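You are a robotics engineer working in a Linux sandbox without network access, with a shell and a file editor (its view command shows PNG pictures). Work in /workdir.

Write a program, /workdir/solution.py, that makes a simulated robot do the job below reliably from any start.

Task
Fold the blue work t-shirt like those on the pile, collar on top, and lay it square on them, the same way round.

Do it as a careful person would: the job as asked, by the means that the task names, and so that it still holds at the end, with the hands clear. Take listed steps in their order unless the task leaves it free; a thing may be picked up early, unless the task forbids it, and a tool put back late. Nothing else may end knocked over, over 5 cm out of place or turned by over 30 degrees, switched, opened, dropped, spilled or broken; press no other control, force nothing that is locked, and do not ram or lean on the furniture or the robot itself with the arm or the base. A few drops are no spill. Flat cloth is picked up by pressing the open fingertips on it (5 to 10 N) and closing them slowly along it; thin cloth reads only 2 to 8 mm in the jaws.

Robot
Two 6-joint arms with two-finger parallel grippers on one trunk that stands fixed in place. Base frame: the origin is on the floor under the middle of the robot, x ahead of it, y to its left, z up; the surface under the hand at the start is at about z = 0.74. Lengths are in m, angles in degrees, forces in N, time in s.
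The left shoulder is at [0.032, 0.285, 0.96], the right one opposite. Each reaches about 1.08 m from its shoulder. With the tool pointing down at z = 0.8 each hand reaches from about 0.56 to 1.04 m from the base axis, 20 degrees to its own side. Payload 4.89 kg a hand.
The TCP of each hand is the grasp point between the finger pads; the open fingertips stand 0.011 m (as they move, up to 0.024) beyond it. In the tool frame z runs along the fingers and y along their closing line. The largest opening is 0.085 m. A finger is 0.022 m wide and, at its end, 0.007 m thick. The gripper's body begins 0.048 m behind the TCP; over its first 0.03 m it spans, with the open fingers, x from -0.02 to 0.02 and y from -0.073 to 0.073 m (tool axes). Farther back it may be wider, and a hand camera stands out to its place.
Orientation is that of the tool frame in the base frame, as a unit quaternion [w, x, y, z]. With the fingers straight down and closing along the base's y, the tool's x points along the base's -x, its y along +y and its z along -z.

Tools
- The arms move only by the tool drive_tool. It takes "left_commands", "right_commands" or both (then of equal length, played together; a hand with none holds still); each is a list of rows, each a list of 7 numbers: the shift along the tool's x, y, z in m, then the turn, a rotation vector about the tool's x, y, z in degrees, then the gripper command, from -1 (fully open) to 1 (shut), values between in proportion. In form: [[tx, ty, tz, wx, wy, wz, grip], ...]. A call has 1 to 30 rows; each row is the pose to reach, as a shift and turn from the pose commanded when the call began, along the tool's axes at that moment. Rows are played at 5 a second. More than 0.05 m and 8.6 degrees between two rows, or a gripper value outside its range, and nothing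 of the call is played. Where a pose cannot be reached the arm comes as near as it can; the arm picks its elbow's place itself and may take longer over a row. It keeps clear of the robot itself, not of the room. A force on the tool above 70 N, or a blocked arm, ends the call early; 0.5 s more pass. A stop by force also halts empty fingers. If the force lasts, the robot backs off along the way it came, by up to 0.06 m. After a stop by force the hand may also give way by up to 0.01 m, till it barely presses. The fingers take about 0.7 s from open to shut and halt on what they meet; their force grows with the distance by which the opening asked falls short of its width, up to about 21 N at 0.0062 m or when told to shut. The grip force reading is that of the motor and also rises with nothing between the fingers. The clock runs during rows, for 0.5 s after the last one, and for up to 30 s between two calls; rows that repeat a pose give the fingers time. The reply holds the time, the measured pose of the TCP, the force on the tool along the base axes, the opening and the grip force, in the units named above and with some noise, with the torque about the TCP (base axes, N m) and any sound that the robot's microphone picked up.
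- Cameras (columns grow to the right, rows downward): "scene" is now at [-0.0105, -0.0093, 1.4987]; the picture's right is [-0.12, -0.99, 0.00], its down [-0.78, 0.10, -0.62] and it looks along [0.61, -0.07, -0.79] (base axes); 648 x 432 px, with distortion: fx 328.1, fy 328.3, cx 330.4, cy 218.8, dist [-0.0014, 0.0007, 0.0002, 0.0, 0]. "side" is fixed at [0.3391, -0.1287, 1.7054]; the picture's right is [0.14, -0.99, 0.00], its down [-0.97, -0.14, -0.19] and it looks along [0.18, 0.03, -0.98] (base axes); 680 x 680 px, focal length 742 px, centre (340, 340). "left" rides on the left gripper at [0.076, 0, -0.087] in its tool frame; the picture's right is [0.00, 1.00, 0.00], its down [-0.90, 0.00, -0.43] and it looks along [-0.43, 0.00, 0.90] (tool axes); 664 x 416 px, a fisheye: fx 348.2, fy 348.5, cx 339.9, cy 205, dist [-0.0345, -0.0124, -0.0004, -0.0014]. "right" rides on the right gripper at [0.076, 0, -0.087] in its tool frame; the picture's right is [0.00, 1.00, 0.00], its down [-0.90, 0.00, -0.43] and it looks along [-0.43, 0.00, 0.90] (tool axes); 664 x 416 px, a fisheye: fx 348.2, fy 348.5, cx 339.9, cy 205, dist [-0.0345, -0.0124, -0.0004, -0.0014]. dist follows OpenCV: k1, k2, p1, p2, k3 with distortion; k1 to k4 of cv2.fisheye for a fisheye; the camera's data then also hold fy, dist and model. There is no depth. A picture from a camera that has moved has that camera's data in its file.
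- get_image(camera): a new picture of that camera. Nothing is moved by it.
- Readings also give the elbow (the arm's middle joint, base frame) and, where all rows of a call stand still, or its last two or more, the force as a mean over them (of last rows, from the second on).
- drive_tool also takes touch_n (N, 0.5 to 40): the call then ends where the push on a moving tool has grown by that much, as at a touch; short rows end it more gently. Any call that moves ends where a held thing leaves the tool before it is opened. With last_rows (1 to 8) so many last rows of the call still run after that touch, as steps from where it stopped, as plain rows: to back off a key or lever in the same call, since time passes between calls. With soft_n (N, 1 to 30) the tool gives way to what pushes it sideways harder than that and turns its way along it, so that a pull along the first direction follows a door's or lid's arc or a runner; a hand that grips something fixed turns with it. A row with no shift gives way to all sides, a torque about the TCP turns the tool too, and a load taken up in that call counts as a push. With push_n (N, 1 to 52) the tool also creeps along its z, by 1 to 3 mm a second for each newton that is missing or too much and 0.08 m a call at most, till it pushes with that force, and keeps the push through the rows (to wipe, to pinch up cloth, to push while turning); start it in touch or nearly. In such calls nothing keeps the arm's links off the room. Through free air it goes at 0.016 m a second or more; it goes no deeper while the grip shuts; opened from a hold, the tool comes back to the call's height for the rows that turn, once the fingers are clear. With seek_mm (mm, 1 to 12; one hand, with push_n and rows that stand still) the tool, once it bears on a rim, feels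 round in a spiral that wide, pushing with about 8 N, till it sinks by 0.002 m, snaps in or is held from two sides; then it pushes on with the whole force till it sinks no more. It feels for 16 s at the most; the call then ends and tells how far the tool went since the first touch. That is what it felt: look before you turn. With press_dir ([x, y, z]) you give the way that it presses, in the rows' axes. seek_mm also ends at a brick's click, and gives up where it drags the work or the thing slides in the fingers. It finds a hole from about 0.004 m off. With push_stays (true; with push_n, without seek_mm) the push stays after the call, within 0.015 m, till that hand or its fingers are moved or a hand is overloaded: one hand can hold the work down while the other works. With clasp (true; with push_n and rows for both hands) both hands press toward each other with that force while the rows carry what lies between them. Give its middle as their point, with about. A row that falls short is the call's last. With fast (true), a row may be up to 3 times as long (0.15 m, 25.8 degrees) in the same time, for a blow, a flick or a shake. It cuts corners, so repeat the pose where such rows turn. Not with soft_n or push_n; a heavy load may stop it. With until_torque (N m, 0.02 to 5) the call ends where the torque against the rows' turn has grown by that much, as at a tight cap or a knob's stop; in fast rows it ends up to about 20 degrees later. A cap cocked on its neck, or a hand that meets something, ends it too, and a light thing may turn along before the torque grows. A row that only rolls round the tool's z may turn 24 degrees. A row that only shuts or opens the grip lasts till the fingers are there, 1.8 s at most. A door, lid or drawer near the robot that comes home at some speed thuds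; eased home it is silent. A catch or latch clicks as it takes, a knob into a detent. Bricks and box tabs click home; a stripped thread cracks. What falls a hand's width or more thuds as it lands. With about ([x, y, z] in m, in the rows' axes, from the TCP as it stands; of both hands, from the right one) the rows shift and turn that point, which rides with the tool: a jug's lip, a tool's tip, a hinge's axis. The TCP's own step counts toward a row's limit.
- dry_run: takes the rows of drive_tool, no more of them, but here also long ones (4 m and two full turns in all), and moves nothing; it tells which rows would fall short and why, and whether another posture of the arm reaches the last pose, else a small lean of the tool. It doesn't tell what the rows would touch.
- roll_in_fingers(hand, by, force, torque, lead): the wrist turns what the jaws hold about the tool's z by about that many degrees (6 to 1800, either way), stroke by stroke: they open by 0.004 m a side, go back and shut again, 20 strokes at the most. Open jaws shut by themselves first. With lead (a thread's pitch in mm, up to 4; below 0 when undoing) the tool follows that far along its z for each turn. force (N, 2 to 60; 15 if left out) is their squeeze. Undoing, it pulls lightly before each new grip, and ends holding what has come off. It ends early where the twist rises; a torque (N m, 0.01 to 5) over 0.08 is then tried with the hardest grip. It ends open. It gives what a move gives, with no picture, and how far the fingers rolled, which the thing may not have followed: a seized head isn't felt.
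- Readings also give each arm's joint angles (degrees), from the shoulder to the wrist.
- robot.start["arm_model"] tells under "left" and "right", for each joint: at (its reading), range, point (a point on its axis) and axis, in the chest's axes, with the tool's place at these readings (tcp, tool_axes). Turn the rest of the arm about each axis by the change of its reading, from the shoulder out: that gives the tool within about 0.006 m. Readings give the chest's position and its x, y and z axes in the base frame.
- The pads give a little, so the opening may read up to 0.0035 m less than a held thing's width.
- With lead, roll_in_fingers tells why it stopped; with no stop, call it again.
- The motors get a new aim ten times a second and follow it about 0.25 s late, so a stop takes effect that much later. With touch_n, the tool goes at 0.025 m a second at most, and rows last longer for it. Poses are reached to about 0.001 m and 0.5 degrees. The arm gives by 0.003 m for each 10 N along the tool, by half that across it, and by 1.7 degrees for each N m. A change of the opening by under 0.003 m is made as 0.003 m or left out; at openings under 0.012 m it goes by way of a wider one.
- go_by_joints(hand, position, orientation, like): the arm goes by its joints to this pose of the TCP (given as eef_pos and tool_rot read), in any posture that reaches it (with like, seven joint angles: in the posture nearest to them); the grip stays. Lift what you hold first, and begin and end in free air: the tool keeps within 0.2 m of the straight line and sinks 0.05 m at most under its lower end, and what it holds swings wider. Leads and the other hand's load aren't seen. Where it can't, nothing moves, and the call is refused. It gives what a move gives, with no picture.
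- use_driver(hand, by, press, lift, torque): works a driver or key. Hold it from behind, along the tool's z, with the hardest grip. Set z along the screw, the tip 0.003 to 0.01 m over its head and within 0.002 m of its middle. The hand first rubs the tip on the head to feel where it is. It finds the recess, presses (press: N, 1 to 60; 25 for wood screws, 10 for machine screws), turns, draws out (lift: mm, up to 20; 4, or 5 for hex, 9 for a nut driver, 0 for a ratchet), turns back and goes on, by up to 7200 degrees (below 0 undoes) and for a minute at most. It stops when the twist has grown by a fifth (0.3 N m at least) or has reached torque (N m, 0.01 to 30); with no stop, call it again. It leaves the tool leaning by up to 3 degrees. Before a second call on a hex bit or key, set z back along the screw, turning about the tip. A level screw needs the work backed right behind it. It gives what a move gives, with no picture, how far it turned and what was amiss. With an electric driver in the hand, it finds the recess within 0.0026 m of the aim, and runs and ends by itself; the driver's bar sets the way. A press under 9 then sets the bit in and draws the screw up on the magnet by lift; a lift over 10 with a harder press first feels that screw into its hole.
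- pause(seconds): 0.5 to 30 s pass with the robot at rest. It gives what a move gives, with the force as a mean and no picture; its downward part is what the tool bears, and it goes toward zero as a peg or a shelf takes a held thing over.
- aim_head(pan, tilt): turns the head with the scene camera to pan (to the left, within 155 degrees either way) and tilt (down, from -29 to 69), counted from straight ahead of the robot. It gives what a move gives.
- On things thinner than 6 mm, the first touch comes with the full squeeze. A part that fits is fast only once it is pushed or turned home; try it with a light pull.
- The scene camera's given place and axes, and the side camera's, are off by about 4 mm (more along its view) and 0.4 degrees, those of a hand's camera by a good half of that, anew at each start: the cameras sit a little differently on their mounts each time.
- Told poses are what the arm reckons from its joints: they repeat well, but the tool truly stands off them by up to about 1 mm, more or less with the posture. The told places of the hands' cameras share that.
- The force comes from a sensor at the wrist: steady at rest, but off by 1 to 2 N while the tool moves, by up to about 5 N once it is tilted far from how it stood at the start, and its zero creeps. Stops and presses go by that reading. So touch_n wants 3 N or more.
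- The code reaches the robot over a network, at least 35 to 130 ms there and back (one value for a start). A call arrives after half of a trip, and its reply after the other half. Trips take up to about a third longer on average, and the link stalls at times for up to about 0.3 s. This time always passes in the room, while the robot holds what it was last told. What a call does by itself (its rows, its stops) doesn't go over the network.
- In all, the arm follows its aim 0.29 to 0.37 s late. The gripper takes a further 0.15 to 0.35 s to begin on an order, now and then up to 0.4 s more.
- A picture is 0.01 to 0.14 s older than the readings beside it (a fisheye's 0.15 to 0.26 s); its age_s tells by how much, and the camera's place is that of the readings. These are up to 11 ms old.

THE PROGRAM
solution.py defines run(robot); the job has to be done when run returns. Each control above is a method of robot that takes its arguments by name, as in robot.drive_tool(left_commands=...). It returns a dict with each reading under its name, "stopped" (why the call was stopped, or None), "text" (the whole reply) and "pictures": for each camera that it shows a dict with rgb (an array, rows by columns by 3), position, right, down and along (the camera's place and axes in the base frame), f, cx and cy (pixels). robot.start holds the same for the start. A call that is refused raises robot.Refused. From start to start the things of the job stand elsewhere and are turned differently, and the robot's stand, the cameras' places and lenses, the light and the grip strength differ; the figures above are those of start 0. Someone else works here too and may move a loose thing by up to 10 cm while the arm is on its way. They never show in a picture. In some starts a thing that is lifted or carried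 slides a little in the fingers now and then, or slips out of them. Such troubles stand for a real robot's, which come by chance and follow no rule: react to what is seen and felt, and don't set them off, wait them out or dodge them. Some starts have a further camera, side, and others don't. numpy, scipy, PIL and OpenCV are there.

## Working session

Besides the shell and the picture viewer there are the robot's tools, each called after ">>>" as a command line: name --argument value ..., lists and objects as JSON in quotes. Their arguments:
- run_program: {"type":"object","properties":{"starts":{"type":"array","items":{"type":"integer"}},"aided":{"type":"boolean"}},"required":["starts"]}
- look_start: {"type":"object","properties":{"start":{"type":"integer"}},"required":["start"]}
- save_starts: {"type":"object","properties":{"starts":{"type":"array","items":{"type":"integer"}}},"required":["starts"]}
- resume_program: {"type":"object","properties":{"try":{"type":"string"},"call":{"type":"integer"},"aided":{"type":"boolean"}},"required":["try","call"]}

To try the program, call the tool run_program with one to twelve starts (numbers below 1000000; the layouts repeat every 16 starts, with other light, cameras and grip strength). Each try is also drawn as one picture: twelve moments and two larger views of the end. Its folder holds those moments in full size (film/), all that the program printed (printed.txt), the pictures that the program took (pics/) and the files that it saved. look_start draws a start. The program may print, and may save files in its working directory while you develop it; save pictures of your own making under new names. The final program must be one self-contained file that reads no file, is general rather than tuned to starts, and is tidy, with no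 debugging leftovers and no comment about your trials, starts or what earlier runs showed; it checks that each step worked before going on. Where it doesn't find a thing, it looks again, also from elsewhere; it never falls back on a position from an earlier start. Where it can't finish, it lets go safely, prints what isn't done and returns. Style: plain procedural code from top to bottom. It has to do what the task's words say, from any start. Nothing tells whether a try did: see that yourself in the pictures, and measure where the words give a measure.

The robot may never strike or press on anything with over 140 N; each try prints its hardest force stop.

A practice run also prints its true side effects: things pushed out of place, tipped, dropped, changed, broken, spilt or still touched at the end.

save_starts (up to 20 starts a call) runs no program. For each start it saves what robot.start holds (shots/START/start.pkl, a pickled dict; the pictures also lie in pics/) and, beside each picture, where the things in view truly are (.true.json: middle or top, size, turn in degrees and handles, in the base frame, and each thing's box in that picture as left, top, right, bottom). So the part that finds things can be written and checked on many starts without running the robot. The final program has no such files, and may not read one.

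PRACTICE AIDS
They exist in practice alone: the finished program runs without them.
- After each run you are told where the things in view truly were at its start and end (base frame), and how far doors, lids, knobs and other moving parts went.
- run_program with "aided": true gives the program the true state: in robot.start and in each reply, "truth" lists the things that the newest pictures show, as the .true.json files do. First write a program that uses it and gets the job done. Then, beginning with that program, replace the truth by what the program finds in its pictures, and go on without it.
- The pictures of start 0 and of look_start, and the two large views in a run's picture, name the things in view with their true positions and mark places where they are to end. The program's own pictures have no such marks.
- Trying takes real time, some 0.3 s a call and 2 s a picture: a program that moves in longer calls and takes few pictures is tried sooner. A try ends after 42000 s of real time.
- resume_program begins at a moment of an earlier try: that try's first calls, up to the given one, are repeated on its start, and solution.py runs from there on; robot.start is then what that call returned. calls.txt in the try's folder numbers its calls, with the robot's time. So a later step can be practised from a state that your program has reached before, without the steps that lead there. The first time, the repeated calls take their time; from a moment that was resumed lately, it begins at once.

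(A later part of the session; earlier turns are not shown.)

```bash
cd /workdir && cat dev/fold.py dev/exp.py
```

```text
# ---------------------------------------------------------------- folding

def in_hand():
    """Where the fingertips are over the bench, and how the tools are turned."""
    return {h: fingertips(h)[:2] for h in HANDS}, {h: pose(h)[1] for h in HANDS}


def set_free(way, width, sweep, sink=0.0, floor=TABLE):
    """Open the fingers so that those behind stay in place, sweep the cloth's end open along the way, sinking a little, and rise."""
    tips, turns = {h: fingertips(h) for h in HANDS}, in_hand()[1]
    for sweep in sweep * np.array([1, 0.85, 0.7, 0.5]):
        ends = carrying({h: tips[h] + at(way * (width / 2 + sweep), 0) for h in HANDS}, turns, way, 0, floor, {h: pose(h) for h in HANDS})
        if ends:
            break
    else:
        raise Trouble("there is no room to let go")
    note("sweep", sweep, *[f"{h} {turns[h][:, 2].round(2)} {ends[h][1][:, 2].round(2)}" for h in HANDS])  #dbg

    def finger(h, R, opened, on, up):
        return tips[h] + at(way * (opened / 2 + on), up + opened / 2 * abs(R[2, 1])) - R[:, 2] * fingertip(opened), R, opened

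    move({h: [finger(h, turns[h], s * width, 0, 0) for s in (0.5, 1, 1)] + [finger(h, ends[h][1], width, sweep, up) for up in (-sink, 0.012, 0.05)]
          for h in HANDS}, step=0.015)


def strip_x():
    return max(S["bench"]["front"] + FOLDED_WIDTH / 2 + 0.025, 0.61)


def long_edge(pic, fit, side):
    """The far (1) or near (-1) edge of the shirt."""
    toward = heading(fit[2])
    return edge_line(edge_scan(pic, placed(between([0.06 * side, 0.08], [0.06 * side, 0.6], 40), fit), side * leftward(toward), TABLE + 0.006), toward)


def fold_near_side(fit, corner, tip, far):
    """Draw the shirt nearer by its sleeve and hem corner and fold them over onto the back; returns the strip's fit."""
    inward = heading(fit[2] + 90)
    if not take_hold({"left": (tip, inward, 0.04), "right": (corner, heading(fit[2] + 135), 0.04)}, 15, S["near width"], S["near inset"], {h: inward for h in HANDS}):
        raise Trouble("the near side could not be taken")
    starts, turns = in_hand()
    flap = {h: (crossing(far, (starts[h], inward)) - starts[h]) @ inward - S["width"] for h in HANDS}
    pull = max(placed([0, 0.3], fit)[0] - strip_x(), 0.03)
    starts = {h: starts[h] - inward * pull + leftward(inward) * OUT[h] * 0.006 for h in HANDS}
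    carry([({h: at(starts[h] + inward * pull * s, TABLE + 0.012) for h in HANDS}, turns, inward) for s in (0.9, 0.0)], 0.03)
    fit = np.array([*(fit[:2] - inward * pull), fit[2]])
    middle = at(placed([0, 0.3], fit), TABLE)
    pic = head_picture(middle)
    far, toward = long_edge(pic, fit, 1)
    inward = leftward(toward)
    note("far fold", far, bearing(toward), "fit", fit, "flap", *flap.values())  #dbg
    topview("pulled", pic, lines=[[far - toward * 0.3, far + toward * 0.3]])  #dbg

    def swung(angle, short, up):
        tips = {h: at(starts[h] + inward * (flap[h] * (1 - np.cos(np.radians(angle))) - short[h]),
                      TABLE + up + S["near arc"] * flap[h] * np.sin(np.radians(angle))) for h in HANDS}
        return tips, turns, inward, S["near tip"] * angle / 180

    short = {"left": 0.05, "right": 0.035}
    carry([swung(a, {h: short[h] * a / 180 for h in HANDS}, 0.012 + 0.01 * a / 180) for a in (40, 75, 110, 145, 180)], 0.03)
    pic = head_picture(middle)
    near = long_edge(pic, fit, -1)
    for h in HANDS:
        short[h] -= np.clip(2 * ((far - crossing(near, (starts[h], inward))) @ inward - S["width"]), 0, 0.06)
    note("near fold", near[0], bearing(near[1]), "short", *short.values())  #dbg
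    topview("rolled", pic, lines=[[far - toward * 0.3, far + toward * 0.3], [near[0] - near[1] * 0.3, near[0] + near[1] * 0.3]])  #dbg
    carry([swung(180, short, 0.015)], 0.02)
    set_free(inward, 0.03, S["near sweep"])
    return np.array([*(far - inward * S["width"] / 2 + toward * ((fit[:2] - far) @ toward)), bearing(toward)])


def inspect_strip(guess):
    """The fit and the length of the shirt with its sides folded in."""
    pics = look_along(guess, {"left": [0, 0.16], "right": [0, 0.65]}, 0.085)
    topview("strip", pics["right"], other=pics["left"])  #dbg
    toward, outward = heading(guess[2]), leftward(heading(guess[2]))
    edges = {}
    for side in (1, -1):
        edges[side] = np.concatenate([edge_scan(pics[h], placed(between([0.03 * side, a], [0.03 * side, b], 16), guess), side * outward)
                                      for h, a, b in (("left", 0.07, 0.3), ("right", 0.44, 0.63))])
        note("strip side", side, [(round(float((p - guess[:2]) @ toward), 2), round(float((p - guess[:2]) @ outward), 3)) for p in edges[side][::3]])  #dbg
    lines = [edge_line(edges[side], toward) for side in (1, -1)]
    axis = ((lines[0][0] + lines[1][0]) / 2, unit(lines[0][1] + lines[1][1]))
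    tops = edge_scan(pics["left"], placed(between([-0.11, 0.1], [0.11, 0.1], 45), guess), -toward)
    if len(tops) < 10:
        raise Trouble("the collar is not in sight")
    fit = np.array([*(axis[0] + axis[1] * np.percentile((tops - axis[0]) @ axis[1], 5)), bearing(axis[1])])
    length = np.linalg.norm(crossing(hem_line(pics["right"], fit, -0.09, 0.09), axis) - fit[:2])
    note("strip", fit, "length", length, "width", (lines[0][0] - lines[1][0]) @ outward)  #dbg
    halves = np.abs((np.concatenate(list(edges.values())) - fit[:2]) @ leftward(axis[1]))
    note("halves", np.percentile(halves, [0, 10, 50, 90, 100]))  #dbg
    if np.percentile(np.abs(halves - FOLDED_WIDTH / 2), 90) > S["strip tol"] or abs(length - LENGTH) > 0.035:
        raise Trouble("the sides do not lie folded in evenly")
    return fit, length, [np.median((edges[side][-4:] - fit[:2]) @ leftward(axis[1])) for side in (1, -1)]


def hem_stations(fit, length, pull, starts):
    """The way of the hands that hold the hem: up, on by the pull, and over till they hover short of the shoulders."""
    way, start = -heading(fit[2]), (starts["left"] + starts["right"]) / 2
    part = length / 2 - 0.075
    path = [(0.0, 0.03)] + [(0.08 - on, 0.2) for on in np.linspace(min(pull, 0.08), pull, int(pull / 0.1) + 1)]
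    path += [(part * (1 + along) - pull, up * part) for along, up in ((-0.3, 0.88), (0.2, 0.85), (0.5, 0.58), (0.7, 0.3))]
    return [({h: at(starts[h] + unit(starts[h] - start) * S["pull"] / 2 + way * along, TABLE + up) for h in HANDS},
             {h: down(fit[2] + 90) for h in HANDS}, way) for along, up in path]


def find_shoulders(guess, span):
    """The middle between the points of the shoulders' edge that lie so far apart, as the hands above them see it."""
    toward, found = heading(guess[2]), []
    for h in HANDS:
        pic, outward = picture(h), OUT[h] * leftward(toward)
        save(h + "_look", pic["rgb"][..., ::-1])  #dbg
        side = edge_scan(pic, placed(between([0.09 * OUT[h], 0.06], [0.09 * OUT[h], 0.12]), guess), outward, TABLE + 0.008, 0.09)
        across = np.median((side - guess[:2]) @ outward) - (S["width"] - span) / 2 if len(side) else span / 2
        top = edge_scan(pic, placed(between([(across - 0.01) * OUT[h], 0.08], [(across + 0.01) * OUT[h], 0.08]), guess), -toward, reach=0.13)
        if len(top) < 3:
            raise Trouble("the shoulders are not in sight")
        found.append(np.median(top, 0))
    note("shoulders", *found, "guess", placed([0, top_edge(span / 2)], guess))  #dbg
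    return np.mean(found, 0)


def lay_hem(guess, span):
    """Set the hem down short of the shoulders, open the fingers in front as far as those and gather them into the jaws as well."""
    way, width = -heading(guess[2]), 0.084

    def finger(xy, R, on, up, opened, lean):
        tilt = turned(np.cross(at(way, 0), UP), lean)
        return touching(xy + way * (on - width / 2), tilt @ R, opened, up) + tilt @ at(way * opened / 2, 0), tilt @ R, opened

    for path in ([(-0.03, 0.07, 0.0, 10), (-0.008, 0.045, 0.0, 20)], [(0.006, 0.017, 0.0, 20)]):
        middle = find_shoulders(guess, span)
        guess = np.array([*(middle + way * top_edge(span / 2)), guess[2]])
        targets = {h: (middle + way * (width / 2 - S["deep"]) - OUT[h] * leftward(way) * span / 2, way) for h in HANDS}
        goals = grasp_turns(targets, 0, {h: way for h in HANDS}, {h: guess[2] + 90 for h in HANDS})
        if not goals or move({h: [finger(*goals[h], *step) for step in path] for h in HANDS}, 0.025, 1) or not both_hold():
            raise Trouble("the hem could not be set down")
    set_jaws(HANDS, 0.016)
    path = [(0.0, 0.017, s * width, 20) for s in (0.45, 0.72, 1, 1, 1)] + [(0.0, 0.01, width, 0), (0.0, 0.003, width, -3.5)]
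    move({h: [finger(*goals[h], *step) for step in path] for h in HANDS}, 0.025)
    note("torques", *[S["now"].get(h + "_ft_torque") for h in HANDS], *[pose(h)[1][:, 2] for h in HANDS])  #dbg
    watch_hands("open")  #dbg
    path = [(0.0, up, s * width, lean) for s, up, lean in ((0.8, 0.003, -5), (0.6, 0.003, -6), (0.4, 0.003, -7), (0.2, 0.004, -7), (0, 0.005, -5), (0, 0.005, -5))]
    if play({h: [finger(*goals[h], *step) for step in path] for h in HANDS}):
        set_jaws(HANDS, 0.0)


def fold_hem(fit, length, sides):
    """Lay the hem over the sleeves up to the shoulders and take both; returns the packet's lengths below and above the jaws."""
    way = -heading(fit[2])
    ways, yaws = {h: way for h in HANDS}, {h: fit[2] + 90 for h in HANDS}
    pull = max(fit[1] - max(left_end(S["pile"]) + 0.4, 0.33), 0.0)
    targets = {h: (placed([side - OUT[h] * S["hem side"], length], fit), way, 0) for h, side in zip(HANDS, sides)}
    if not any(take_hold(targets, leeway, S["hem width"], S["hem width"] / 2, ways, yaws, 0.004) for leeway in (0, 30)):
        raise Trouble("the hem could not be taken")
    starts = in_hand()[0]
    span = np.linalg.norm(starts["left"] - starts["right"])
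    note("hem pull", pull, *[f"{h} {pose(h)[1][:, 2].round(2)} {yaw_of(pose(h)[1]):.0f}" for h in HANDS])  #dbg
    carry(hem_stations(fit, length, pull, starts), 0.04)
    lay_hem(np.array([*(fit[:2] - way * pull), fit[2]]), span)
    above = S["deep"] + top_edge(span / 2)
    return (length - S["hem width"] - above) / 2 - 0.014, above


def watch_hands(name):  #dbg
    for h in HANDS: save(h + "_" + name, picture(h)["rgb"][..., ::-1])  #dbg


def watch(name, point):  #dbg
    pic = head_picture(point)  #dbg
    save("head_" + name, pic["rgb"][..., ::-1])  #dbg
    if "side" in S["robot"].start["pictures"] or S.get("side"): save("side_" + name, S["robot"].get_image(camera="side")["pictures"]["side"]["rgb"][..., ::-1])  #dbg


# ---------------------------------------------------------------- the pile

def above_pile(fit):
    travel({"right": (*spot("right", at(placed([0, -0.17], fit), PILE_TOP + 0.36), fit[2]), 0.085)}, 0.2)
    return picture("right")


def measure_pile(guess):
    """The pile's middle and the bearing of its collar end, from the right hand's camera above it."""
    fit = np.array(guess, float)
    for attempt in range(3):
        pic = above_pile(fit)
        axis = heading(fit[2])
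        try:
            sides = [edge_line(edge_scan(pic, placed(between([0.04 * s, -0.1], [0.04 * s, 0.1]), fit), s * leftward(axis), PILE_TOP - 0.01, 0.24), axis) for s in (1, -1)]
            near = edge_line(edge_scan(pic, placed(between([-0.12, -0.08], [0.12, -0.08], 20), fit), -axis, PILE_TOP - 0.01, 0.24), leftward(axis))
        except Trouble as t:
            note("pile trouble", t)  #dbg
            fit[:2] -= 0.04 * axis
            continue
        axis = unit(sides[0][1] + sides[1][1] - leftward(near[1]))
        corners = [crossing(side, near) for side in sides]
        found = np.array([*(np.mean(corners, 0) + axis * FOLDED_LENGTH / 2), bearing(axis)])
        width = np.linalg.norm(corners[0] - corners[1])
        note("pile seen", found, width, S.get("piletruth"))  #dbg
        if np.linalg.norm(found[:2] - fit[:2]) < 0.05 and abs(width - FOLDED_WIDTH) < 0.04:
            return found
        fit = found
    raise Trouble("the pile cannot be made out")


def slide_pile(goal, tilt):
    """Push the pile sideways to the goal with both open fingertips against its foot."""
    start = S["pile"]
    side = -np.sign((goal[:2] - start[:2]) @ leftward(heading(start[2])))

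    def finger(fit, gap, up):
        R = down(fit[2] - 90 * side, tilt)
        return touching(placed([side * (FOLDED_WIDTH / 2 + 0.011 + gap), 0], fit), R, 0.08, up), R, 0.08

    travel({"right": finger(start, 0.035, 0.12)}, 0.2, 0)
    move({"right": [finger(start, 0.035, 0.06), finger(start, 0.035, 0.006), finger(start, 0.005, 0.006)] + [finger(start + (goal - start) * s, 0, 0.006) for s in (0.25, 0.5, 0.75, 1)]}, step=0.025)
    move({"right": [finger(goal, 0.03, 0.008), finger(goal, 0.04, 0.16)]})
    S["pile"] = measure_pile(goal)


def hanging_at(middle, height, angle, span, turns, floor=TABLE):
    """Poses that hold the packet's shoulders level about a middle, its collar end at this bearing; the turns are those for bearing 0."""
    tips = {h: at(middle + OUT[h] * leftward(heading(angle)) * span / 2, height) for h in HANDS}
    return tips, {h: turned(UP, angle) @ turns[h] for h in HANDS}, heading(angle), S["last tip"], floor


def draping(pile, span, turns, hang, above):
    """Poses that let the hanging packet down over the near edge of the pile and lay it on."""
    path = [(-0.02, hang + 0.03), (-0.02, hang - 0.02), (0.4 * hang, 0.75 * hang), (0.75 * hang, 0.4 * hang), (hang - 0.03, 0.05), (hang, S["last up"])]
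    return [hanging_at(placed([0, along - (hang + above) / 2 + S["on"]], pile), PILE_TOP + up, pile[2], span + S["pull"], turns, PILE_TOP) for along, up in path]


def pile_in_reach(pile):
    """The nearest place to the left at which both hands can lay the shirt on the pile without leaning far."""
    turns = {h: down(90) for h in HANDS}
    start = carrying(*hanging_at(np.array([0.55, -0.2]), TABLE + 0.3, -20, 0.23, turns))
    for shift in [0.0, *np.arange(0.04, 0.7, 0.03)]:
        for turn in sorted({0.0, *np.clip(np.array([5, 14, 22]) - pile[2], 0, 120 * shift)}):
            trial = pile + [-0.12 * shift * (pile[2] > 0), max(shift - 0.02, 0), turn]
            end = carrying(*hanging_at(placed([0, COLLAR_END], trial), PILE_TOP + 0.01, trial[2], 0.24, turns, PILE_TOP), start)
            if end and end["left"][1][2, 2] < -np.cos(np.radians(S["lean"])) and route(start, draping(trial + [0, 0, 3 * (shift > 0)], 0.23, turns, 0.25, 0.105)):
                return pile + [0, shift, turn]
    raise Trouble("the pile is out of reach")


def inspect_packet(hang):
    """Check that the packet hangs from the hands as a rectangle of the right size."""
    tips = [fingertips(h) for h in HANDS]
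    top, side = np.mean(tips, 0), unit(tips[0] - tips[1])
    across, depth = np.meshgrid(np.arange(-0.22, 0.22, 0.002), np.arange(0.06, hang + 0.15, 0.002))
    pic = head_picture(top - UP * hang)
    save("hang", pic["rgb"][..., ::-1])  #dbg
    found = blobs(lookup(pic, top + across[..., None] * side - depth[..., None] * UP)[0], 3000)
    if not found:
        raise Trouble("the cloth was lost on the way")
    fold = (depth * found[0]).max(0)[np.abs(across[0]) < 0.115]
    note("packet", across[found[0]].min(), across[found[0]].max(), "hang", hang, fold[::14])  #dbg


def lay_on_pile(angle, hang, above):
    """Lift the packet, whose fold lies at this bearing from the hands, and let it down on the pile with its other face up."""
    way = heading(angle)
    starts, turns = in_hand()
    start, span = (starts["left"] + starts["right"]) / 2, np.linalg.norm(starts["left"] - starts["right"])
    turns = {h: turned(UP, -angle) @ turns[h] for h in HANDS}

    def swing(*stations):
        return [hanging_at(np.array([x, y]), TABLE + up, turn, span + S["pull"], turns) for x, y, up, turn in stations]

    ways = draping(S["pile"], span, turns, hang, above)
    risen = [*(start + way * 0.6 * hang), hang + 0.07, angle]
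    shown = [strip_x() - 0.04, max(left_end(S["pile"]) + 0.18, 0.05), hang + 0.2, 0.0]
    goal = [*np.mean(list(ways[0][0].values()), 0)[:2], hang + 0.07, S["pile"][2]]
    note("last grip", start, span, hang, above)  #dbg
    carry(swing([*start, 0.03, angle], [*(start + way * 0.25 * hang), 0.65 * hang, angle], *np.linspace(risen, shown, 7)), 0.04, 3)
    inspect_packet(hang)
    carry(swing(*np.linspace(shown, goal, 5)[1:-1]) + ways[:1], 0.04, 3)
    S["stacked"] = True
    carry(ways[1:], 0.025)
    watch_hands("down")  #dbg
    watch("down", at(S["pile"], TABLE))  #dbg
    set_free(heading(S["pile"][2]), 0.035, above - 0.012, S["last sink"], PILE_TOP)
    watch_hands("swept")  #dbg


def on_top(pic, across, along, z):
    """Places on the pile, across and along it from its middle, and what the picture shows there."""
    places = np.stack(np.meshgrid(across, along, indexing="ij"), -1)
    return places, *lookup(pic, level(placed(places, S["pile"]), z))


def top_view(z):
    """The places that the pile covers and those of the print on top of it."""
    pic = above_pile(S["pile"])
    save("pile", pic["rgb"][..., ::-1])  #dbg
    places, cloth, seen, tone = on_top(pic, *[np.arange(-0.28, 0.28, 0.002)] * 2, z)
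    found = blobs(cloth, 5000)
    if not found:
        raise Trouble("the pile is not in sight")
    return places[found[0]], places[print_on(found[0], seen, tone)]


def find_collar():
    """The place on the pile of the shirt's top, going by the seam round its collar."""
    travel({"right": (*spot("right", at(placed([0, 0.1], S["pile"]), PILE_TOP + 0.16), S["pile"][2]), 0.085)}, 0.16, 2)
    pic = picture("right")
    save("collar", pic["rgb"][..., ::-1])  #dbg
    places, cloth, seen, tone = on_top(pic, np.arange(-0.13, 0.13, 0.001), np.arange(-0.02, 0.2, 0.001), PILE_TOP + 0.01)
    plain = ~grown(~cloth | print_on(cloth, seen, tone), 7)
    if plain.mean() < 0.3:
        raise Trouble("the pile is not in sight")
    light = tone[..., 0] + tone[..., 2] / 2
    lines = cv2.GaussianBlur(light, (0, 0), 2.5) - light
    lines = np.float32(np.clip(lines / (2 * np.median(np.abs(lines[plain]))), -1, 1) * plain)
    arcs = [cv2.ellipse(np.zeros((201, 201), np.float32), (210, 100), (110, half), 0, 115, 245, 1) for half in (80, 85, 90, 95, 100)]
    match = np.max([cv2.filter2D(lines, -1, arc / arc.sum(), borderType=cv2.BORDER_CONSTANT) for arc in arcs], 0)
    top = places[np.unravel_index(match.argmax(), match.shape)] + [0, COLLAR_DEPTH]
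    note("collar", top, match.max())  #dbg
    if match.max() < 0.45:
        raise Trouble("the collar does not lie open on top")
    return top


def inspect_stack(before):
    """Check that nothing juts out over the pile and that the collar and the print lie where those of the shirt below did."""
    cloth, light = top_view(PILE_TOP + 0.012)
    jut = (np.abs(cloth).max(0) - [FOLDED_WIDTH / 2, FOLDED_LENGTH / 2]).max()
    note("stack", cloth.min(0), cloth.max(0), "print", len(light), len(before), np.median(light, 0) if len(light) else 0, np.median(before, 0))  #dbg
    if np.abs(find_collar() - [0, COLLAR_END]).max() > 0.02:
        raise Trouble("the collar does not lie over that of the shirt below")
    if jut > S["jut tol"] or len(light) < 0.6 * len(before) or np.abs(np.median(light, 0) - np.median(before, 0)).max() > S["jut tol"]:
        raise Trouble("the shirt does not lie square on the pile")




def settings():  #dbg
    S.update(lays=0, until=330, first="right", taut=4.0, drag=0.14, drop=0.1, width=0.276, length=0.37, pull=0.008, lean=45, on=0.002, deep=(0.076, 0.086, 0.096)[int(S["now"]["left_eef_pos"][0] * 1e4) % 3])  #dbg
    S.update({"near width": 0.03, "near inset": 0.02, "near arc": 0.6, "near tip": 30, "near sweep": 0.04,  #dbg
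              "hem side": 0.024, "hem width": 0.042, "hem tip": 20, "hem sweep": 0.04,  #dbg
              "last width": 0.084, "last side": 0.116, "last raised": 0.003, "last tip": 10, "last up": 0.018, "last sink": 0.005, "last short": 0.004,  #dbg
              "far tol": 0.025, "strip tol": 0.025, "packet tol": 0.03, "jut tol": 0.03,  #dbg
              "last yaw": {"left": 90, "right": 90}})  #dbg


# ---------------------------------------------------------------- the job

def fold_and_stack():
    """One go at the whole job, from a shirt that lies anyhow on the bench."""
    stack(*inspect_strip(fold_near_side(*spread_out())))


def stack(strip, length, sides):
    S["pile"] = measure_pile(S["pile"])
    if S["home"] is None:
        S["home"] = S["pile"]
    goal = pile_in_reach(S["pile"])
    note("pile goal", goal)  #dbg
    if goal[1] > S["pile"][1]:
        slide_pile(goal, 0)
    before = top_view(PILE_TOP)[1]
    lay_on_pile(strip[2], *fold_hem(strip, length, sides))
    withdraw(["left"])
    inspect_stack(before)


def put_down():
    """Bring a shirt that is still held, or that lies on the pile, back to the free part of the bench."""
    if S["stacked"] and not any(holds(h) for h in HANDS):
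        withdraw(HANDS)
        for place in ([0, 0], [0.08, -0.12], [-0.08, -0.12]):
            goals = grasp_turns({"right": (placed(place, S["pile"]), heading(0))}, 90)
            if goals and not holds("right") and not hover(goals, 0.045):
                pinch(goals, 0.04, {"right": np.zeros(2)}, PILE_TOP - TABLE + 0.003)
    S["stacked"] = False
    hand = next((h for h in HANDS if holds(h)), None)
    if hand:
        let_go([OTHER[hand]])
        travel({OTHER[hand]: park(OTHER[hand])})
        S["shirt"] = np.array([strip_x() + 0.05, work_y(0.6)])
        move({hand: [spot(hand, at(xy, TABLE + up)) for xy, up in ((pose(hand)[0], 0.6), (S["shirt"], 0.7), (S["shirt"], 0.12))]})
        withdraw([hand])


def return_pile():
    """Push the pile back to where it stood."""
    for _ in range(2):
        if S["home"] is not None and abs((S["home"] - S["pile"])[:2] @ leftward(heading(S["home"][2]))) > 0.025:
            withdraw(["left"])
            slide_pile(S["home"], 40)


def goes_well(step, *arguments):
    """Do a step; says what went wrong with it, if anything did."""
    try:
        step(*arguments)
    except (Trouble, S["robot"].Refused) as trouble:
        print("Trouble:", trouble)
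        note("TROUBLE", trouble)  #dbg
        return False
    return True


def find_things():
    S["shirt"] = survey()
    S["room"] = max(left_end(S["pile"]) + 0.11, left_end(pile_in_reach(S["pile"])) + 0.05)


def run(robot):
    begin(robot)
    settings()  #dbg
    if robot.start["time_s"] > 1: return resumed()  #dbg
    if not goes_well(find_things):
        print("Not done: the shirt is neither folded nor on the pile.")
        return
    note("deep", S["deep"])  #dbg
    done = goes_well(fold_and_stack)
    for _ in range(5):
        if done or not time_left():
            break
        if S["stacked"]: break  #dbg
        goes_well(put_down)
        goes_well(return_pile)
        goes_well(withdraw, HANDS)
        done = goes_well(fold_and_stack)
    if any(holds(h) for h in HANDS):
        goes_well(put_down)
    if not goes_well(return_pile):
        print("Not done: the pile may not be back in its place.")
    goes_well(withdraw, HANDS)
    watch("end", at(S["pile"], TABLE))  #dbg
    print("The shirt lies folded on the pile." if done else "Not done: the shirt does not lie neatly folded on the pile.")
```

```bash
cd /workdir && cat dev/shape.py dev/survey.py dev/res.py build.py story.py sides.py tops.py
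```

```text
# ---------------------------------------------------------------- the shirt's shape

# Half of the flat shirt's outline from the middle of the neck to the middle of the hem: across, down from the top.
PATTERN = np.array([(0, 0.018), (0.025, 0.016), (0.05, 0.01), (0.072, 0), (0.21, 0.064), (0.372, 0.155), (0.3, 0.277),
                    (0.24, 0.262), (0.238, 0.675), (0, 0.675)])
HALF_BODY, LENGTH = PATTERN[-2]
FOLDED_WIDTH, FOLDED_LENGTH, PILE_TOP = 0.286, 0.372, TABLE + 0.04
# From the top of a shirt to the lowest point of its collar, and to the middle of the folded shirt.
COLLAR_DEPTH, COLLAR_END = 0.105, 0.176


def along_line(corners, gap):
    """Evenly spaced points on a chain of straight lines."""
    run = np.concatenate([[0], np.cumsum(np.linalg.norm(np.diff(corners, axis=0), axis=1))])
    s = np.linspace(0, run[-1], int(run[-1] / gap) + 1)
    return np.stack([np.interp(s, run, corners[:, k]) for k in (0, 1)], -1)


def both_halves(points):  #dbg
    return np.concatenate([points[::-1] * [-1, 1], points])  #dbg


def placed(points, fit):
    """Pattern points on the bench for a fit (x, y of the top's middle, bearing toward the hem)."""
    points, toward = np.asarray(points, float), heading(fit[2])
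    return np.asarray(fit[:2]) + points[..., :1] * leftward(toward) + points[..., 1:] * toward


def outline(shirt):
    contour = max(cv2.findContours(shirt.astype(np.uint8), cv2.RETR_EXTERNAL, cv2.CHAIN_APPROX_NONE)[0], key=len)[:, 0]
    points = ndimage.gaussian_filter1d(GRID[contour[:, 1], contour[:, 0]], 1.0, axis=0, mode="wrap")
    return along_line(np.concatenate([points, points[:1]]), 0.004)[:-1]


def bends(edge, reach=5):
    """The angle by which the outline turns at each point, positive at outer corners."""
    before, after = edge - np.roll(edge, reach, 0), np.roll(edge, -reach, 0) - edge
    return np.degrees(np.arctan2(before[:, 0] * after[:, 1] - before[:, 1] * after[:, 0], (before * after).sum(1)))


def match_collar(shirt, seen, guess, across):
    """The fit, near a guess, at which this stretch of the top edge lies on the outline, and how far it is off."""
    edge = (shirt ^ grown(shirt, 1)) & ~grown(~seen, 1)
    depth = (ndimage.distance_transform_edt(~edge) * np.where(shirt, 1, -1) - 0.5) * CELL
    line = along_line(np.concatenate([PATTERN[5:0:-1] * [-1, 1], PATTERN[:6]]), 0.008)
    line = line[(line[:, 0] > across[0]) & (line[:, 0] < across[1])]
    points, wanted = np.concatenate([line, line + [0, 0.012]]), np.repeat([0, 0.011], len(line))
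    best = np.array(guess, float)
    for reach, step, turn in ((0.11, 0.005, 4.0), (0.006, 0.001, 0.5)):
        shifts = np.stack(np.meshgrid(*[np.arange(-reach, reach + 1e-6, step)] * 2), -1).reshape(-1, 2)
        found = []
        for angle in best[2] + turn * np.arange(-8, 9):
            cells = (placed(points, [*best[:2], angle]) + shifts[:, None] - GRID[0, 0]) / CELL
            miss = np.minimum(np.abs(ndimage.map_coordinates(depth, cells.transpose(2, 0, 1), order=1, cval=-1) - wanted), 0.01).mean(1)
            found.append((miss.min(), *(best[:2] + shifts[miss.argmin()]), angle))
        error, *best = min(found)
    return np.array(best), error


def top_edge(across):
    return float(np.interp(abs(across), *PATTERN[:6].T))


def print_on(cloth, seen, tone):
    """The cells of the light print within a patch of cloth."""
    inner = ~grown(~cloth, 3) & seen
    return inner & (tone[..., 0] > np.median(tone[..., 0][cloth]) + 0.55)


def edge_scan(pic, starts, way, z=TABLE + 0.004, reach=0.2):
    """Where lines from these points along way leave the cloth; lines that the picture does not settle are dropped."""
    steps = np.arange(0, reach + 0.03, 0.001)
    cloth, seen, _ = lookup(pic, level(starts[:, None] + steps[:, None] * way, z))
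    bare = ndimage.minimum_filter1d(seen, 11, axis=1, origin=-5) & ndimage.minimum_filter1d(~cloth, 31, axis=1, origin=-15)
    ends = bare.argmax(1)
    good = bare.any(1) & (ends > 3) & cloth[np.arange(len(starts)), ends - 2]
    return (starts + steps[ends, None] * way)[good]


def edge_line(points, way):
    """A straight line through most of these points, running along way: (point, direction)."""
    if len(points) < 4:
        raise Trouble("an edge of the cloth is not in sight")
    s, d = points @ way, points @ leftward(way)
    i, j = np.triu_indices(len(s), len(s) // 3)
    slope = np.median((d[j] - d[i]) / (s[j] - s[i]))
    return way * s.mean() + leftward(way) * np.median(d - slope * (s - s.mean())), unit(way + slope * leftward(way))


def hem_line(pic, fit, start, end):
    toward = heading(fit[2])
    return edge_line(edge_scan(pic, placed(between([start, LENGTH - 0.1], [end, LENGTH - 0.1], 20), fit), toward), leftward(toward))


def crossing(first, second):
    return first[0] + first[1] * np.linalg.solve(np.column_stack([first[1], -second[1]]), second[0] - first[0])[0]


def between(a, b, count=12):
    return np.linspace(a, b, count)


# ---------------------------------------------------------------- the bench and what is on it

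def bench_edges(pic, seed):
    """Note the first straight colour edges in each direction from a point on the bench."""
    cloth, seen, tone = lookup(pic, level(GRID, TABLE))
    tone = cv2.GaussianBlur(tone * np.float32([1, 4, 2]), (0, 0), 1)
    tone[grown(cloth | ~seen, 7)] = np.nan
    i, j = cell_of(seed)
    for name, axis, way in (("front", 0, -1), ("back", 0, 1), ("right", 1, -1), ("left", 1, 1)):
        band = tone[:, max(j - 100, 0):j + 100] if axis == 0 else tone[max(i - 50, 0):i + 130].transpose(1, 0, 2)
        jumps = np.linalg.norm(band[6:] - band[:-6], axis=-1)
        strong = np.nan_to_num(jumps) > 0.22
        valid = np.isfinite(jumps).sum(1)
        edge = (valid > 30) & (strong.sum(1) > 0.6 * valid)
        order = np.arange((i, j)[axis], len(jumps)) if way > 0 else np.arange((i, j)[axis] - 6, -1, -1)
        blind = np.cumsum(valid[order] <= 30) * CELL
        found = order[edge[order] & (blind < 0.03)]
        if len(found):
            value = GRID[0, 0, axis] + (found[0] + 3 + 2 * way) * CELL
            S["bench"][name] = (min if way > 0 else max)(value, S["bench"].get(name, value))


def box_of(points):
    """Middle, long axis, length and width of the smallest rectangle round some points."""
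    middle, size, angle = cv2.minAreaRect(np.asarray(points, np.float32))
    return np.array(middle, float), heading(angle + (90 if size[0] < size[1] else 0)), max(size), min(size)


def pile_fit(patch, views):
    """The pile's middle and the bearing of its collar end, toward which the yellow of the print lies from the white."""
    middle, axis = box_of(GRID[patch])[:2]
    _, seen, tone = max(views, key=lambda v: print_on(patch, *v[1:]).sum() if (v[1] & patch).sum() > 0.7 * patch.sum() else 0)
    light = print_on(patch, seen, tone)
    if light.sum() < 20:
        raise Trouble("the print on the pile is not in sight")
    blue = tone[..., 2][light]
    lead = -np.mean((blue - blue.mean()) * (GRID[light] @ axis))
    note("lead", lead, light.sum())  #dbg
    return np.array([*middle, bearing(axis * np.sign(lead))])


def survey():
    """Find the bench's edges, the pile and the loose shirt; returns the place of the shirt."""
    pics = [picture(c, S["robot"].start) for c in ("scene", "left", "right") if c in S["robot"].start["pictures"]]
    scenes = pics[:1]
    ways = {"left": [park("left")], "right": [(*spot("right", [0.5, -0.3, 1.2]), 0.045)]}
    for attempt in range(6):
        move(ways)
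        scenes += [head_picture([0.7, y, TABLE]) for y in (0.4, -0.35)]
        pics += scenes[-2:] + [picture("right")]
        views = [lookup(pic, level(GRID, TABLE + 0.02)) for pic in pics]
        seen = np.any([v[1] for v in views], 0)
        cloth = seen & np.all([v[0] | ~v[1] for v in views], 0)
        found = blobs(cloth, 0.004 / CELL ** 2)
        whole = [b for b in found if (grown(b, 3) & ~seen).sum() < 60 and b.sum() * CELL ** 2 > 0.02]
        fill = [b.sum() * CELL ** 2 / np.prod(box_of(GRID[b])[2:]) for b in whole]
        note("survey", [(np.round(GRID[b].mean(0), 3).tolist(), round(b.sum() * CELL ** 2, 3)) for b in found], np.array(fill))  #dbg
        if len(whole) >= 2 and max(fill) > 0.85:
            S["pile"] = pile_fit(whole.pop(int(np.argmax(fill))), views)
            heap = GRID[whole[0]].mean(0)
            for pic in scenes:
                bench_edges(pic, heap)
            note("pile", S["pile"], "bench", {k: round(float(v), 3) for k, v in S["bench"].items()})  #dbg
            if {"front", "back", "left"} <= set(S["bench"]):
                return heap
        unseen = [grown(b, 3) & ~seen for b in found]
        unseen = [GRID[u].mean(0) for u in unseen if u.sum() >= 60]
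        goal = unseen[0] if unseen else np.array([0.55, (-0.6, 0.0)[attempt % 2]])
        ways = {"right": [spot("right", at(goal + [0.05, 0], 1.15))], "left": [spot("left", [0.55, (0.3, 0.7)[attempt % 2], 1.1])]}
        if attempt == 2:
            pics = []
    raise Trouble("the shirt, the pile and the bench were not all found")



def resumed():
    S.update(pile=np.array([0.539, -0.483, -6.34]), bench={'front': 0.208, 'back': 0.994, 'left': 0.781, 'right': -0.926}, side=True)
    goes_well(lambda: stack(*inspect_strip(np.array([0.642, 0.464, -90.856]))))
    withdraw(HANDS)
    watch("end", at(S["pile"], TABLE))
import sys,ast,builtins,symtable
src=''.join(open('dev/'+f+'.py').read() for f in sys.argv[1:])
open('solution.py','w').write(src)
top=symtable.symtable(src,'solution.py','exec')
known={s.get_name() for s in top.get_symbols() if s.is_assigned() or s.is_imported() or s.is_namespace()}|set(dir(builtins))
used=set()
def walk(t):
    for s in t.get_symbols():
        if s.is_global() and s.is_referenced():
            used.add(s.get_name())
            if s.get_name() not in known: print('UNDEFINED',s.get_name(),'in',t.get_name())
    for c in t.get_children(): walk(c)
walk(top)
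print('unused:',sorted(n for n in known-set(dir(builtins))-used-{'run'}))
import sys,re
run=sys.argv[1]
for r in sys.argv[2:]:
    print('==',r); t=0; out=[]; w=(1,1)
    for l in open(f'runs/{run}_start{r}/log.txt'):
        if l.startswith('t='):
            t=float(l[2:].split()[0]); n=[float(x) for x in re.findall(r'w=([-\d.e]+)',l)]
            for k in (0,1):
                if 0.0012<w[k]<0.02 and n[k]<=0.0012: out.append(f'{t:.0f} LOST-{"lr"[k]}')
                if w[k]>0.02 and n[k]<=0.0012: out.append(f'{t:.0f} MISS-{"lr"[k]}')
            w=n
        elif l.startswith('hanging'): out.append(f'{t:.0f} hang '+'/'.join(l.split()[1::2]))
        elif l.startswith('hem?'): out.append('hem? '+' '.join(l.split()[1:4]))
        elif l.startswith('side'): out.append(f'{t:.0f} SIDE'+l[l.index('faults')+6:].rsplit(' ',1)[0])
        elif l.startswith(('TROUBLE','no shoulder','no grasp')): out.append(f'{t:.0f} '+l.strip()[:60])
        elif l.startswith('   >>') and 'as much as was asked' not in l: out.append(f'{t:.0f} '+l.strip()[:90])
    print(' | '.join(out))
import sys,re,glob
for d in sorted(sum([glob.glob(f'runs/{r}_start*') for r in sys.argv[1:]],[])):
    last=None; lines=open(d+'/log.txt').read().split('\n'); moves=[]
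    for l in lines:
        if l.startswith('t='): moves.append(l)
        if l.startswith('hanging'): last=(l.split()[1::2],re.findall(r'w=([-\d.e]+)',moves[-1]),[x.split(',')[1] for x in re.findall(r'F\[(.*?)\]',moves[-1])],[x.split(',')[1] for x in re.findall(r'F\[(.*?)\]',moves[-2])], '1.40' in moves[-1].split('|')[1] or '1.41' in moves[-1].split('|')[1])
        if l.startswith('side'): print(d[5:],'FIRST' if last[4] else '     ','hang',*last[0],'w',*last[1],'Fy',*last[3],'->',*last[2],l[l.index('faults')+6:].rsplit(' ',1)[0])
import cv2,glob,numpy as np,sys,os
ims=[]; C=int(os.environ.get('C',4))
for spec in sys.argv[1:]:
    r,k,n=spec.split(':')
    for f in sorted(sum([glob.glob(f'runs/{r}_start{k}/d{int(n):03d}*' if n.isdigit() else f'runs/{r}_start{k}/d*{n}.png') for n in n.split(",")],[])):
        im=cv2.imread(f)
        if im.shape[:2]!=(400,700): continue
        im=im[40:380,70:510].copy(); im=(255*(im/255.)**0.7).astype('u1')
        cv2.putText(im,f'{r} {k} {f.split("/")[-1][:-4]}',(5,15),0,0.5,(0,0,255),1); ims.append(im)
while len(ims)%C: ims.append(ims[0]*0)
out=np.vstack([np.hstack(ims[i:i+C]) for i in range(0,len(ims),C)])
if out.shape[1]>1800: out=cv2.resize(out,None,fx=1800/out.shape[1],fy=1800/out.shape[1],interpolation=cv2.INTER_AREA)
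cv2.imwrite('v/m0.png',out)
```

View /workdir/v/m0.png

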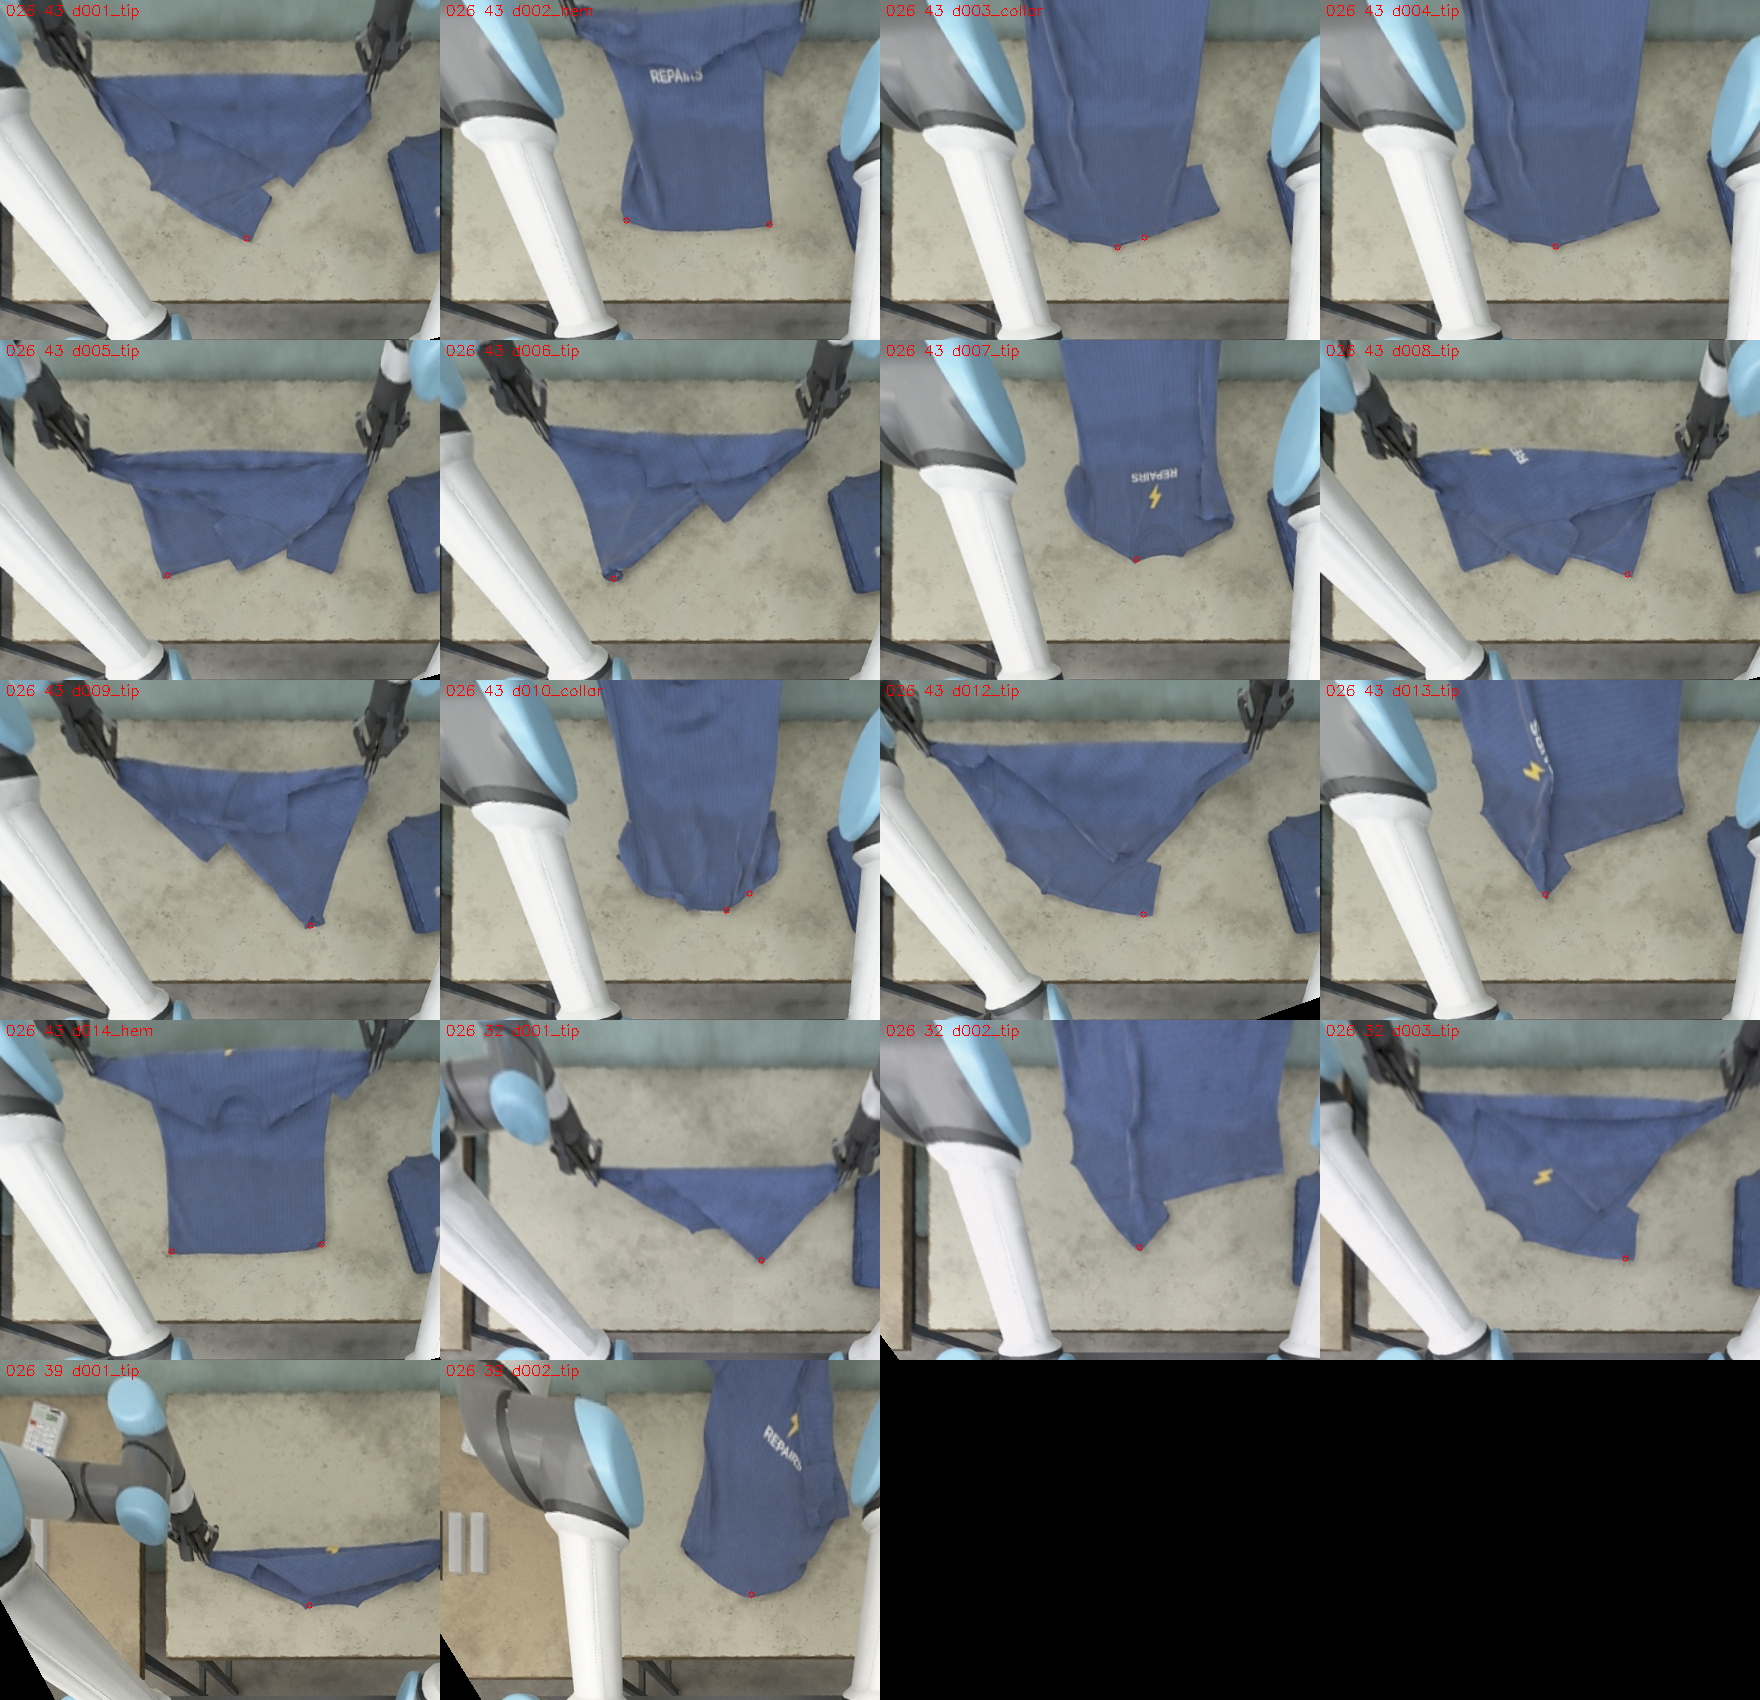

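```bash
cd /workdir && python3 story.py 026 43 32 35 39 42 46; grep -n "no shoulder" -B6 runs/026_start43/log.txt | cut -c1-220
```

```text
== 43
20 hang 0.736/0.0 | 38 hang 0.42/0.713 | 61 hang 0.556/0.57 | hem? 0.429 0.005 0.026 | 83 hang 0.644/0.442 | 89 no shoulder [0.435, 0.166] [0.465, 0.086] | 105 hang 0.352/0.734 | 126 hang 0.408/0.688 | 147 hang 0.704/0.402 | hem? 0.446 0.016 0.1 | 168 hang 0.332/0.718 | 189 hang 0.412/0.665 | 209 hang 0.708/0.446 | hem? 0.408 0.015 0.092 | 232 hang 0.48/0.62 | 246 SIDE [1.228, -2.331, 0.977, 0.387, 2.0] face True | 258 hang 0.836/0.0 | 277 hang 0.46/0.834 | hem? 0.452 0.013 0.051 | 297 hang 0.708/0.569 | 318 hang 0.5/0.708 | hem? 0.451 0.003 0.017 | 334 TROUBLE the shirt could not be opened up
== 32
21 hang 0.684/0.0 | 40 hang 0.256/0.687 | 62 hang 0.664/0.559 | 84 hang 0.412/0.806 | 105 hang 0.496/0.67 | hem? 0.458 0.002 0.011 | 121 >> stopped in row 4 (left hand): the held thing left the tool; the commanded pose is now t | 122 LOST-l | 131 hang 0.736/0.0 | 151 hang 0.436/0.75 | 172 hang 0.492/0.685 | hem? 0.458 0.003 0.01 | 193 hang 0.608/0.487 | 219 hang 0.504/0.636 | 232 SIDE [0.015, -0.695, 0.499, 0.678, 2.0] face False | 244 hang 0.568/0.657 | 254 SIDE [0.855, -1.642, 2.85, 0.567, 2.0] face False | 267 hang 0.864/0.0 | 287 hang 0.436/0.838 | 310 hang 0.684/0.552 | 331 hang 0.492/0.716 | hem? 0.456 0.003 0.015 | 346 TROUBLE the shirt could not be opened up
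== 35
26 hang 0.64/0.0 | 46 hang 0.48/0.738 | hem? 0.357 0.004 0.033 | 68 hang 0.52/0.711 | hem? 0.436 0.01 0.035 | 89 hang 0.632/0.44 | hem? 0.502 0.009 0.093 | 113 hang 0.484/0.615 | 130 SIDE [0.601, -3.824, 0.754, 1.297, 2.0] face True | 144 hang 0.76/0.0 | 168 hang 0.432/0.791 | 192 hang 0.636/0.586 | 215 hang 0.5/0.708 | hem? 0.469 0.002 0.012 | 237 hang 0.636/0.484 | 261 hang 0.492/0.645 | 275 SIDE [0.0, -1.156, 0.228, 0.685, 2.0] face False | 288 hang 0.532/0.643 | 298 SIDE [0.068, -1.645, 1.191, 0.044, 0.92] face True | 310 hang 0.444/0.633 | 322 SIDE [0.0, -0.434, 0.361, 0.643, 2.0] face False | 333 hang 0.5/0.676 | 338 >> the right forearm leant on something, up to 74 N / hardest press of base, trunk or arm  | 340 >> the right forearm leant on something, up to 13 N / hardest press of base, trunk or arm  | 342 >> the right forearm leant on something, up to 15 N / hardest press of base, trunk or arm  | 345 SIDE [0.0, -3.36, 2.041, -0.118, 1.28] face False | 345 >> hardest press of base, trunk or arm so far: 34 N / stops so far: 1 | 348 >> hardest press of base, trunk or arm so far: 34 N / stops so far: 1 | 350 >> hardest press of base, trunk or arm so far: 34 N / stops so far: 1 | 352 >> hardest press of base, trunk or arm so far: 34 N / stops so far: 1 | 354 TROUBLE the shirt could not be opened up | 354 >> hardest press of base, trunk or arm so far: 34 N / stops so far: 1 | 356 >> hardest press of base, trunk or arm so far: 34 N / stops so far: 1 | 362 >> hardest press of base, trunk or arm so far: 34 N / stops so far: 1 | 364 >> hardest press of base, trunk or arm so far: 34 N / stops so far: 1 | 366 >> hardest press of base, trunk or arm so far: 34 N / stops so far: 1 | 369 >> hardest press of base, trunk or arm so far: 34 N / stops so far: 1
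== 39
23 hang 0.632/0.0 | 42 hang 0.168/0.687 | 62 hang 0.648/0.314 | hem? 0.32 0.005 0.08 | 85 hang 0.364/0.69 | 106 hang 0.604/0.583 | 128 hang 0.52/0.715 | hem? 0.46 0.003 0.019 | 150 hang 0.612/0.465 | 175 hang 0.52/0.641 | 190 SIDE [0.237, -2.188, 0.105, 0.549, 2.0] face True | 202 hang 0.556/0.637 | 214 SIDE [0.132, -1.022, 1.13, -0.082, 0.72] face False | 226 hang 0.396/0.635 | 236 SIDE [0.121, -0.199, 0.84, 0.988, 2.0] face True | 248 hang 0.456/0.654 | 259 SIDE [0.022, -2.122, 1.477, 0.286, 1.04] face False | 271 hang 0.508/0.62 | 281 SIDE [0.035, -1.074, 0.307, 0.149, 0.92] face True | 292 hang 0.584/0.643 | 303 SIDE [0.109, -2.875, 2.829, 0.073, 0.56] face False | 317 hang 0.768/0.0 | 339 hang 0.428/0.787 | 356 TROUBLE the shirt could not be opened up
== 42
19 hang 0.776/0.0 | 40 hang 0.32/0.79 | 60 hang 0.648/0.449 | 85 hang 0.524/0.644 | 98 SIDE [1.578, -4.456, 3.635, -0.062, 1.8] face False | 110 hang 0.652/0.0 | 128 hang 0.456/0.666 | 149 hang 0.492/0.7 | hem? 0.429 0.003 0.026 | 169 hang 0.604/0.447 | hem? 0.408 0.009 0.063 | 195 hang 0.5/0.635 | 208 SIDE [0.0, -1.805, 0.133, 0.738, 2.0] face True | 227 hang 0.688/0.0 | 246 hang 0.392/0.698 | 268 hang 0.412/0.679 | 288 hang 0.688/0.473 | hem? 0.325 0.019 0.088 | 310 hang 0.508/0.635 | 323 SIDE [0.0, -0.862, 0.345, 0.61, 2.0] face True | 334 hang 0.444/0.649 | 344 SIDE [0.385, 0.033, 0.781, -0.029, 0.16] face False
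== 46
21 hang 0.672/0.0 | 39 hang 0.388/0.676 | 60 hang 0.532/0.538 | hem? 0.324 0.004 0.015 | 80 hang 0.64/0.308 | hem? 0.475 0.084 0.1 | 103 hang 0.508/0.634 | 116 SIDE [1.033, -1.839, 2.389, 1.594, 2.0] face True | 128 hang 0.676/0.0 | 147 hang 0.48/0.697 | hem? 0.34 0.004 0.017 | 168 hang 0.604/0.591 | 190 hang 0.492/0.716 | hem? 0.459 0.003 0.018 | 210 hang 0.604/0.468 | 233 hang 0.492/0.64 | 247 SIDE [0.0, -0.574, 0.516, 0.848, 2.0] face False | 259 hang 0.456/0.65 | 269 SIDE [0.338, 0.211, 0.331, 0.104, 0.6] face True | 280 hang 0.452/0.654 | 291 SIDE [0.078, 0.098, 0.54, 0.084, 0.4] face False | 398 >> stopped in row 3 (right hand): the held thing left the tool; the commanded pose is now 
83-   truth scene [[0.503, 0.222, 1.37], [0.488, -0.22, 1.381], [0.495, -0.197, 0.81], [0.488, 0.252, 0.832]] [0.557, 0.088, 0.742] 0.11 1.387
84-   pic 20 scene
85-hanging 0.644 0 0.442
86-t=88.7 n=20 real=65 | l [0.973 0.321 0.973] F[-1.0, -2.2, 0.0] w=0.0048 | r [ 0.974 -0.113  0.973] F[0.1, 1.8, 1.7] w=0.0024
87-   truth scene [[0.977, 0.32, 0.947], [0.966, -0.109, 0.952], [0.55, -0.125, 0.743], [0.575, 0.37, 0.755]] [0.467, 0.23, 0.742] 0.73 0.966
88-   pic 21 scene
89:no shoulder [0.435, 0.166] [0.465, 0.086]
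```

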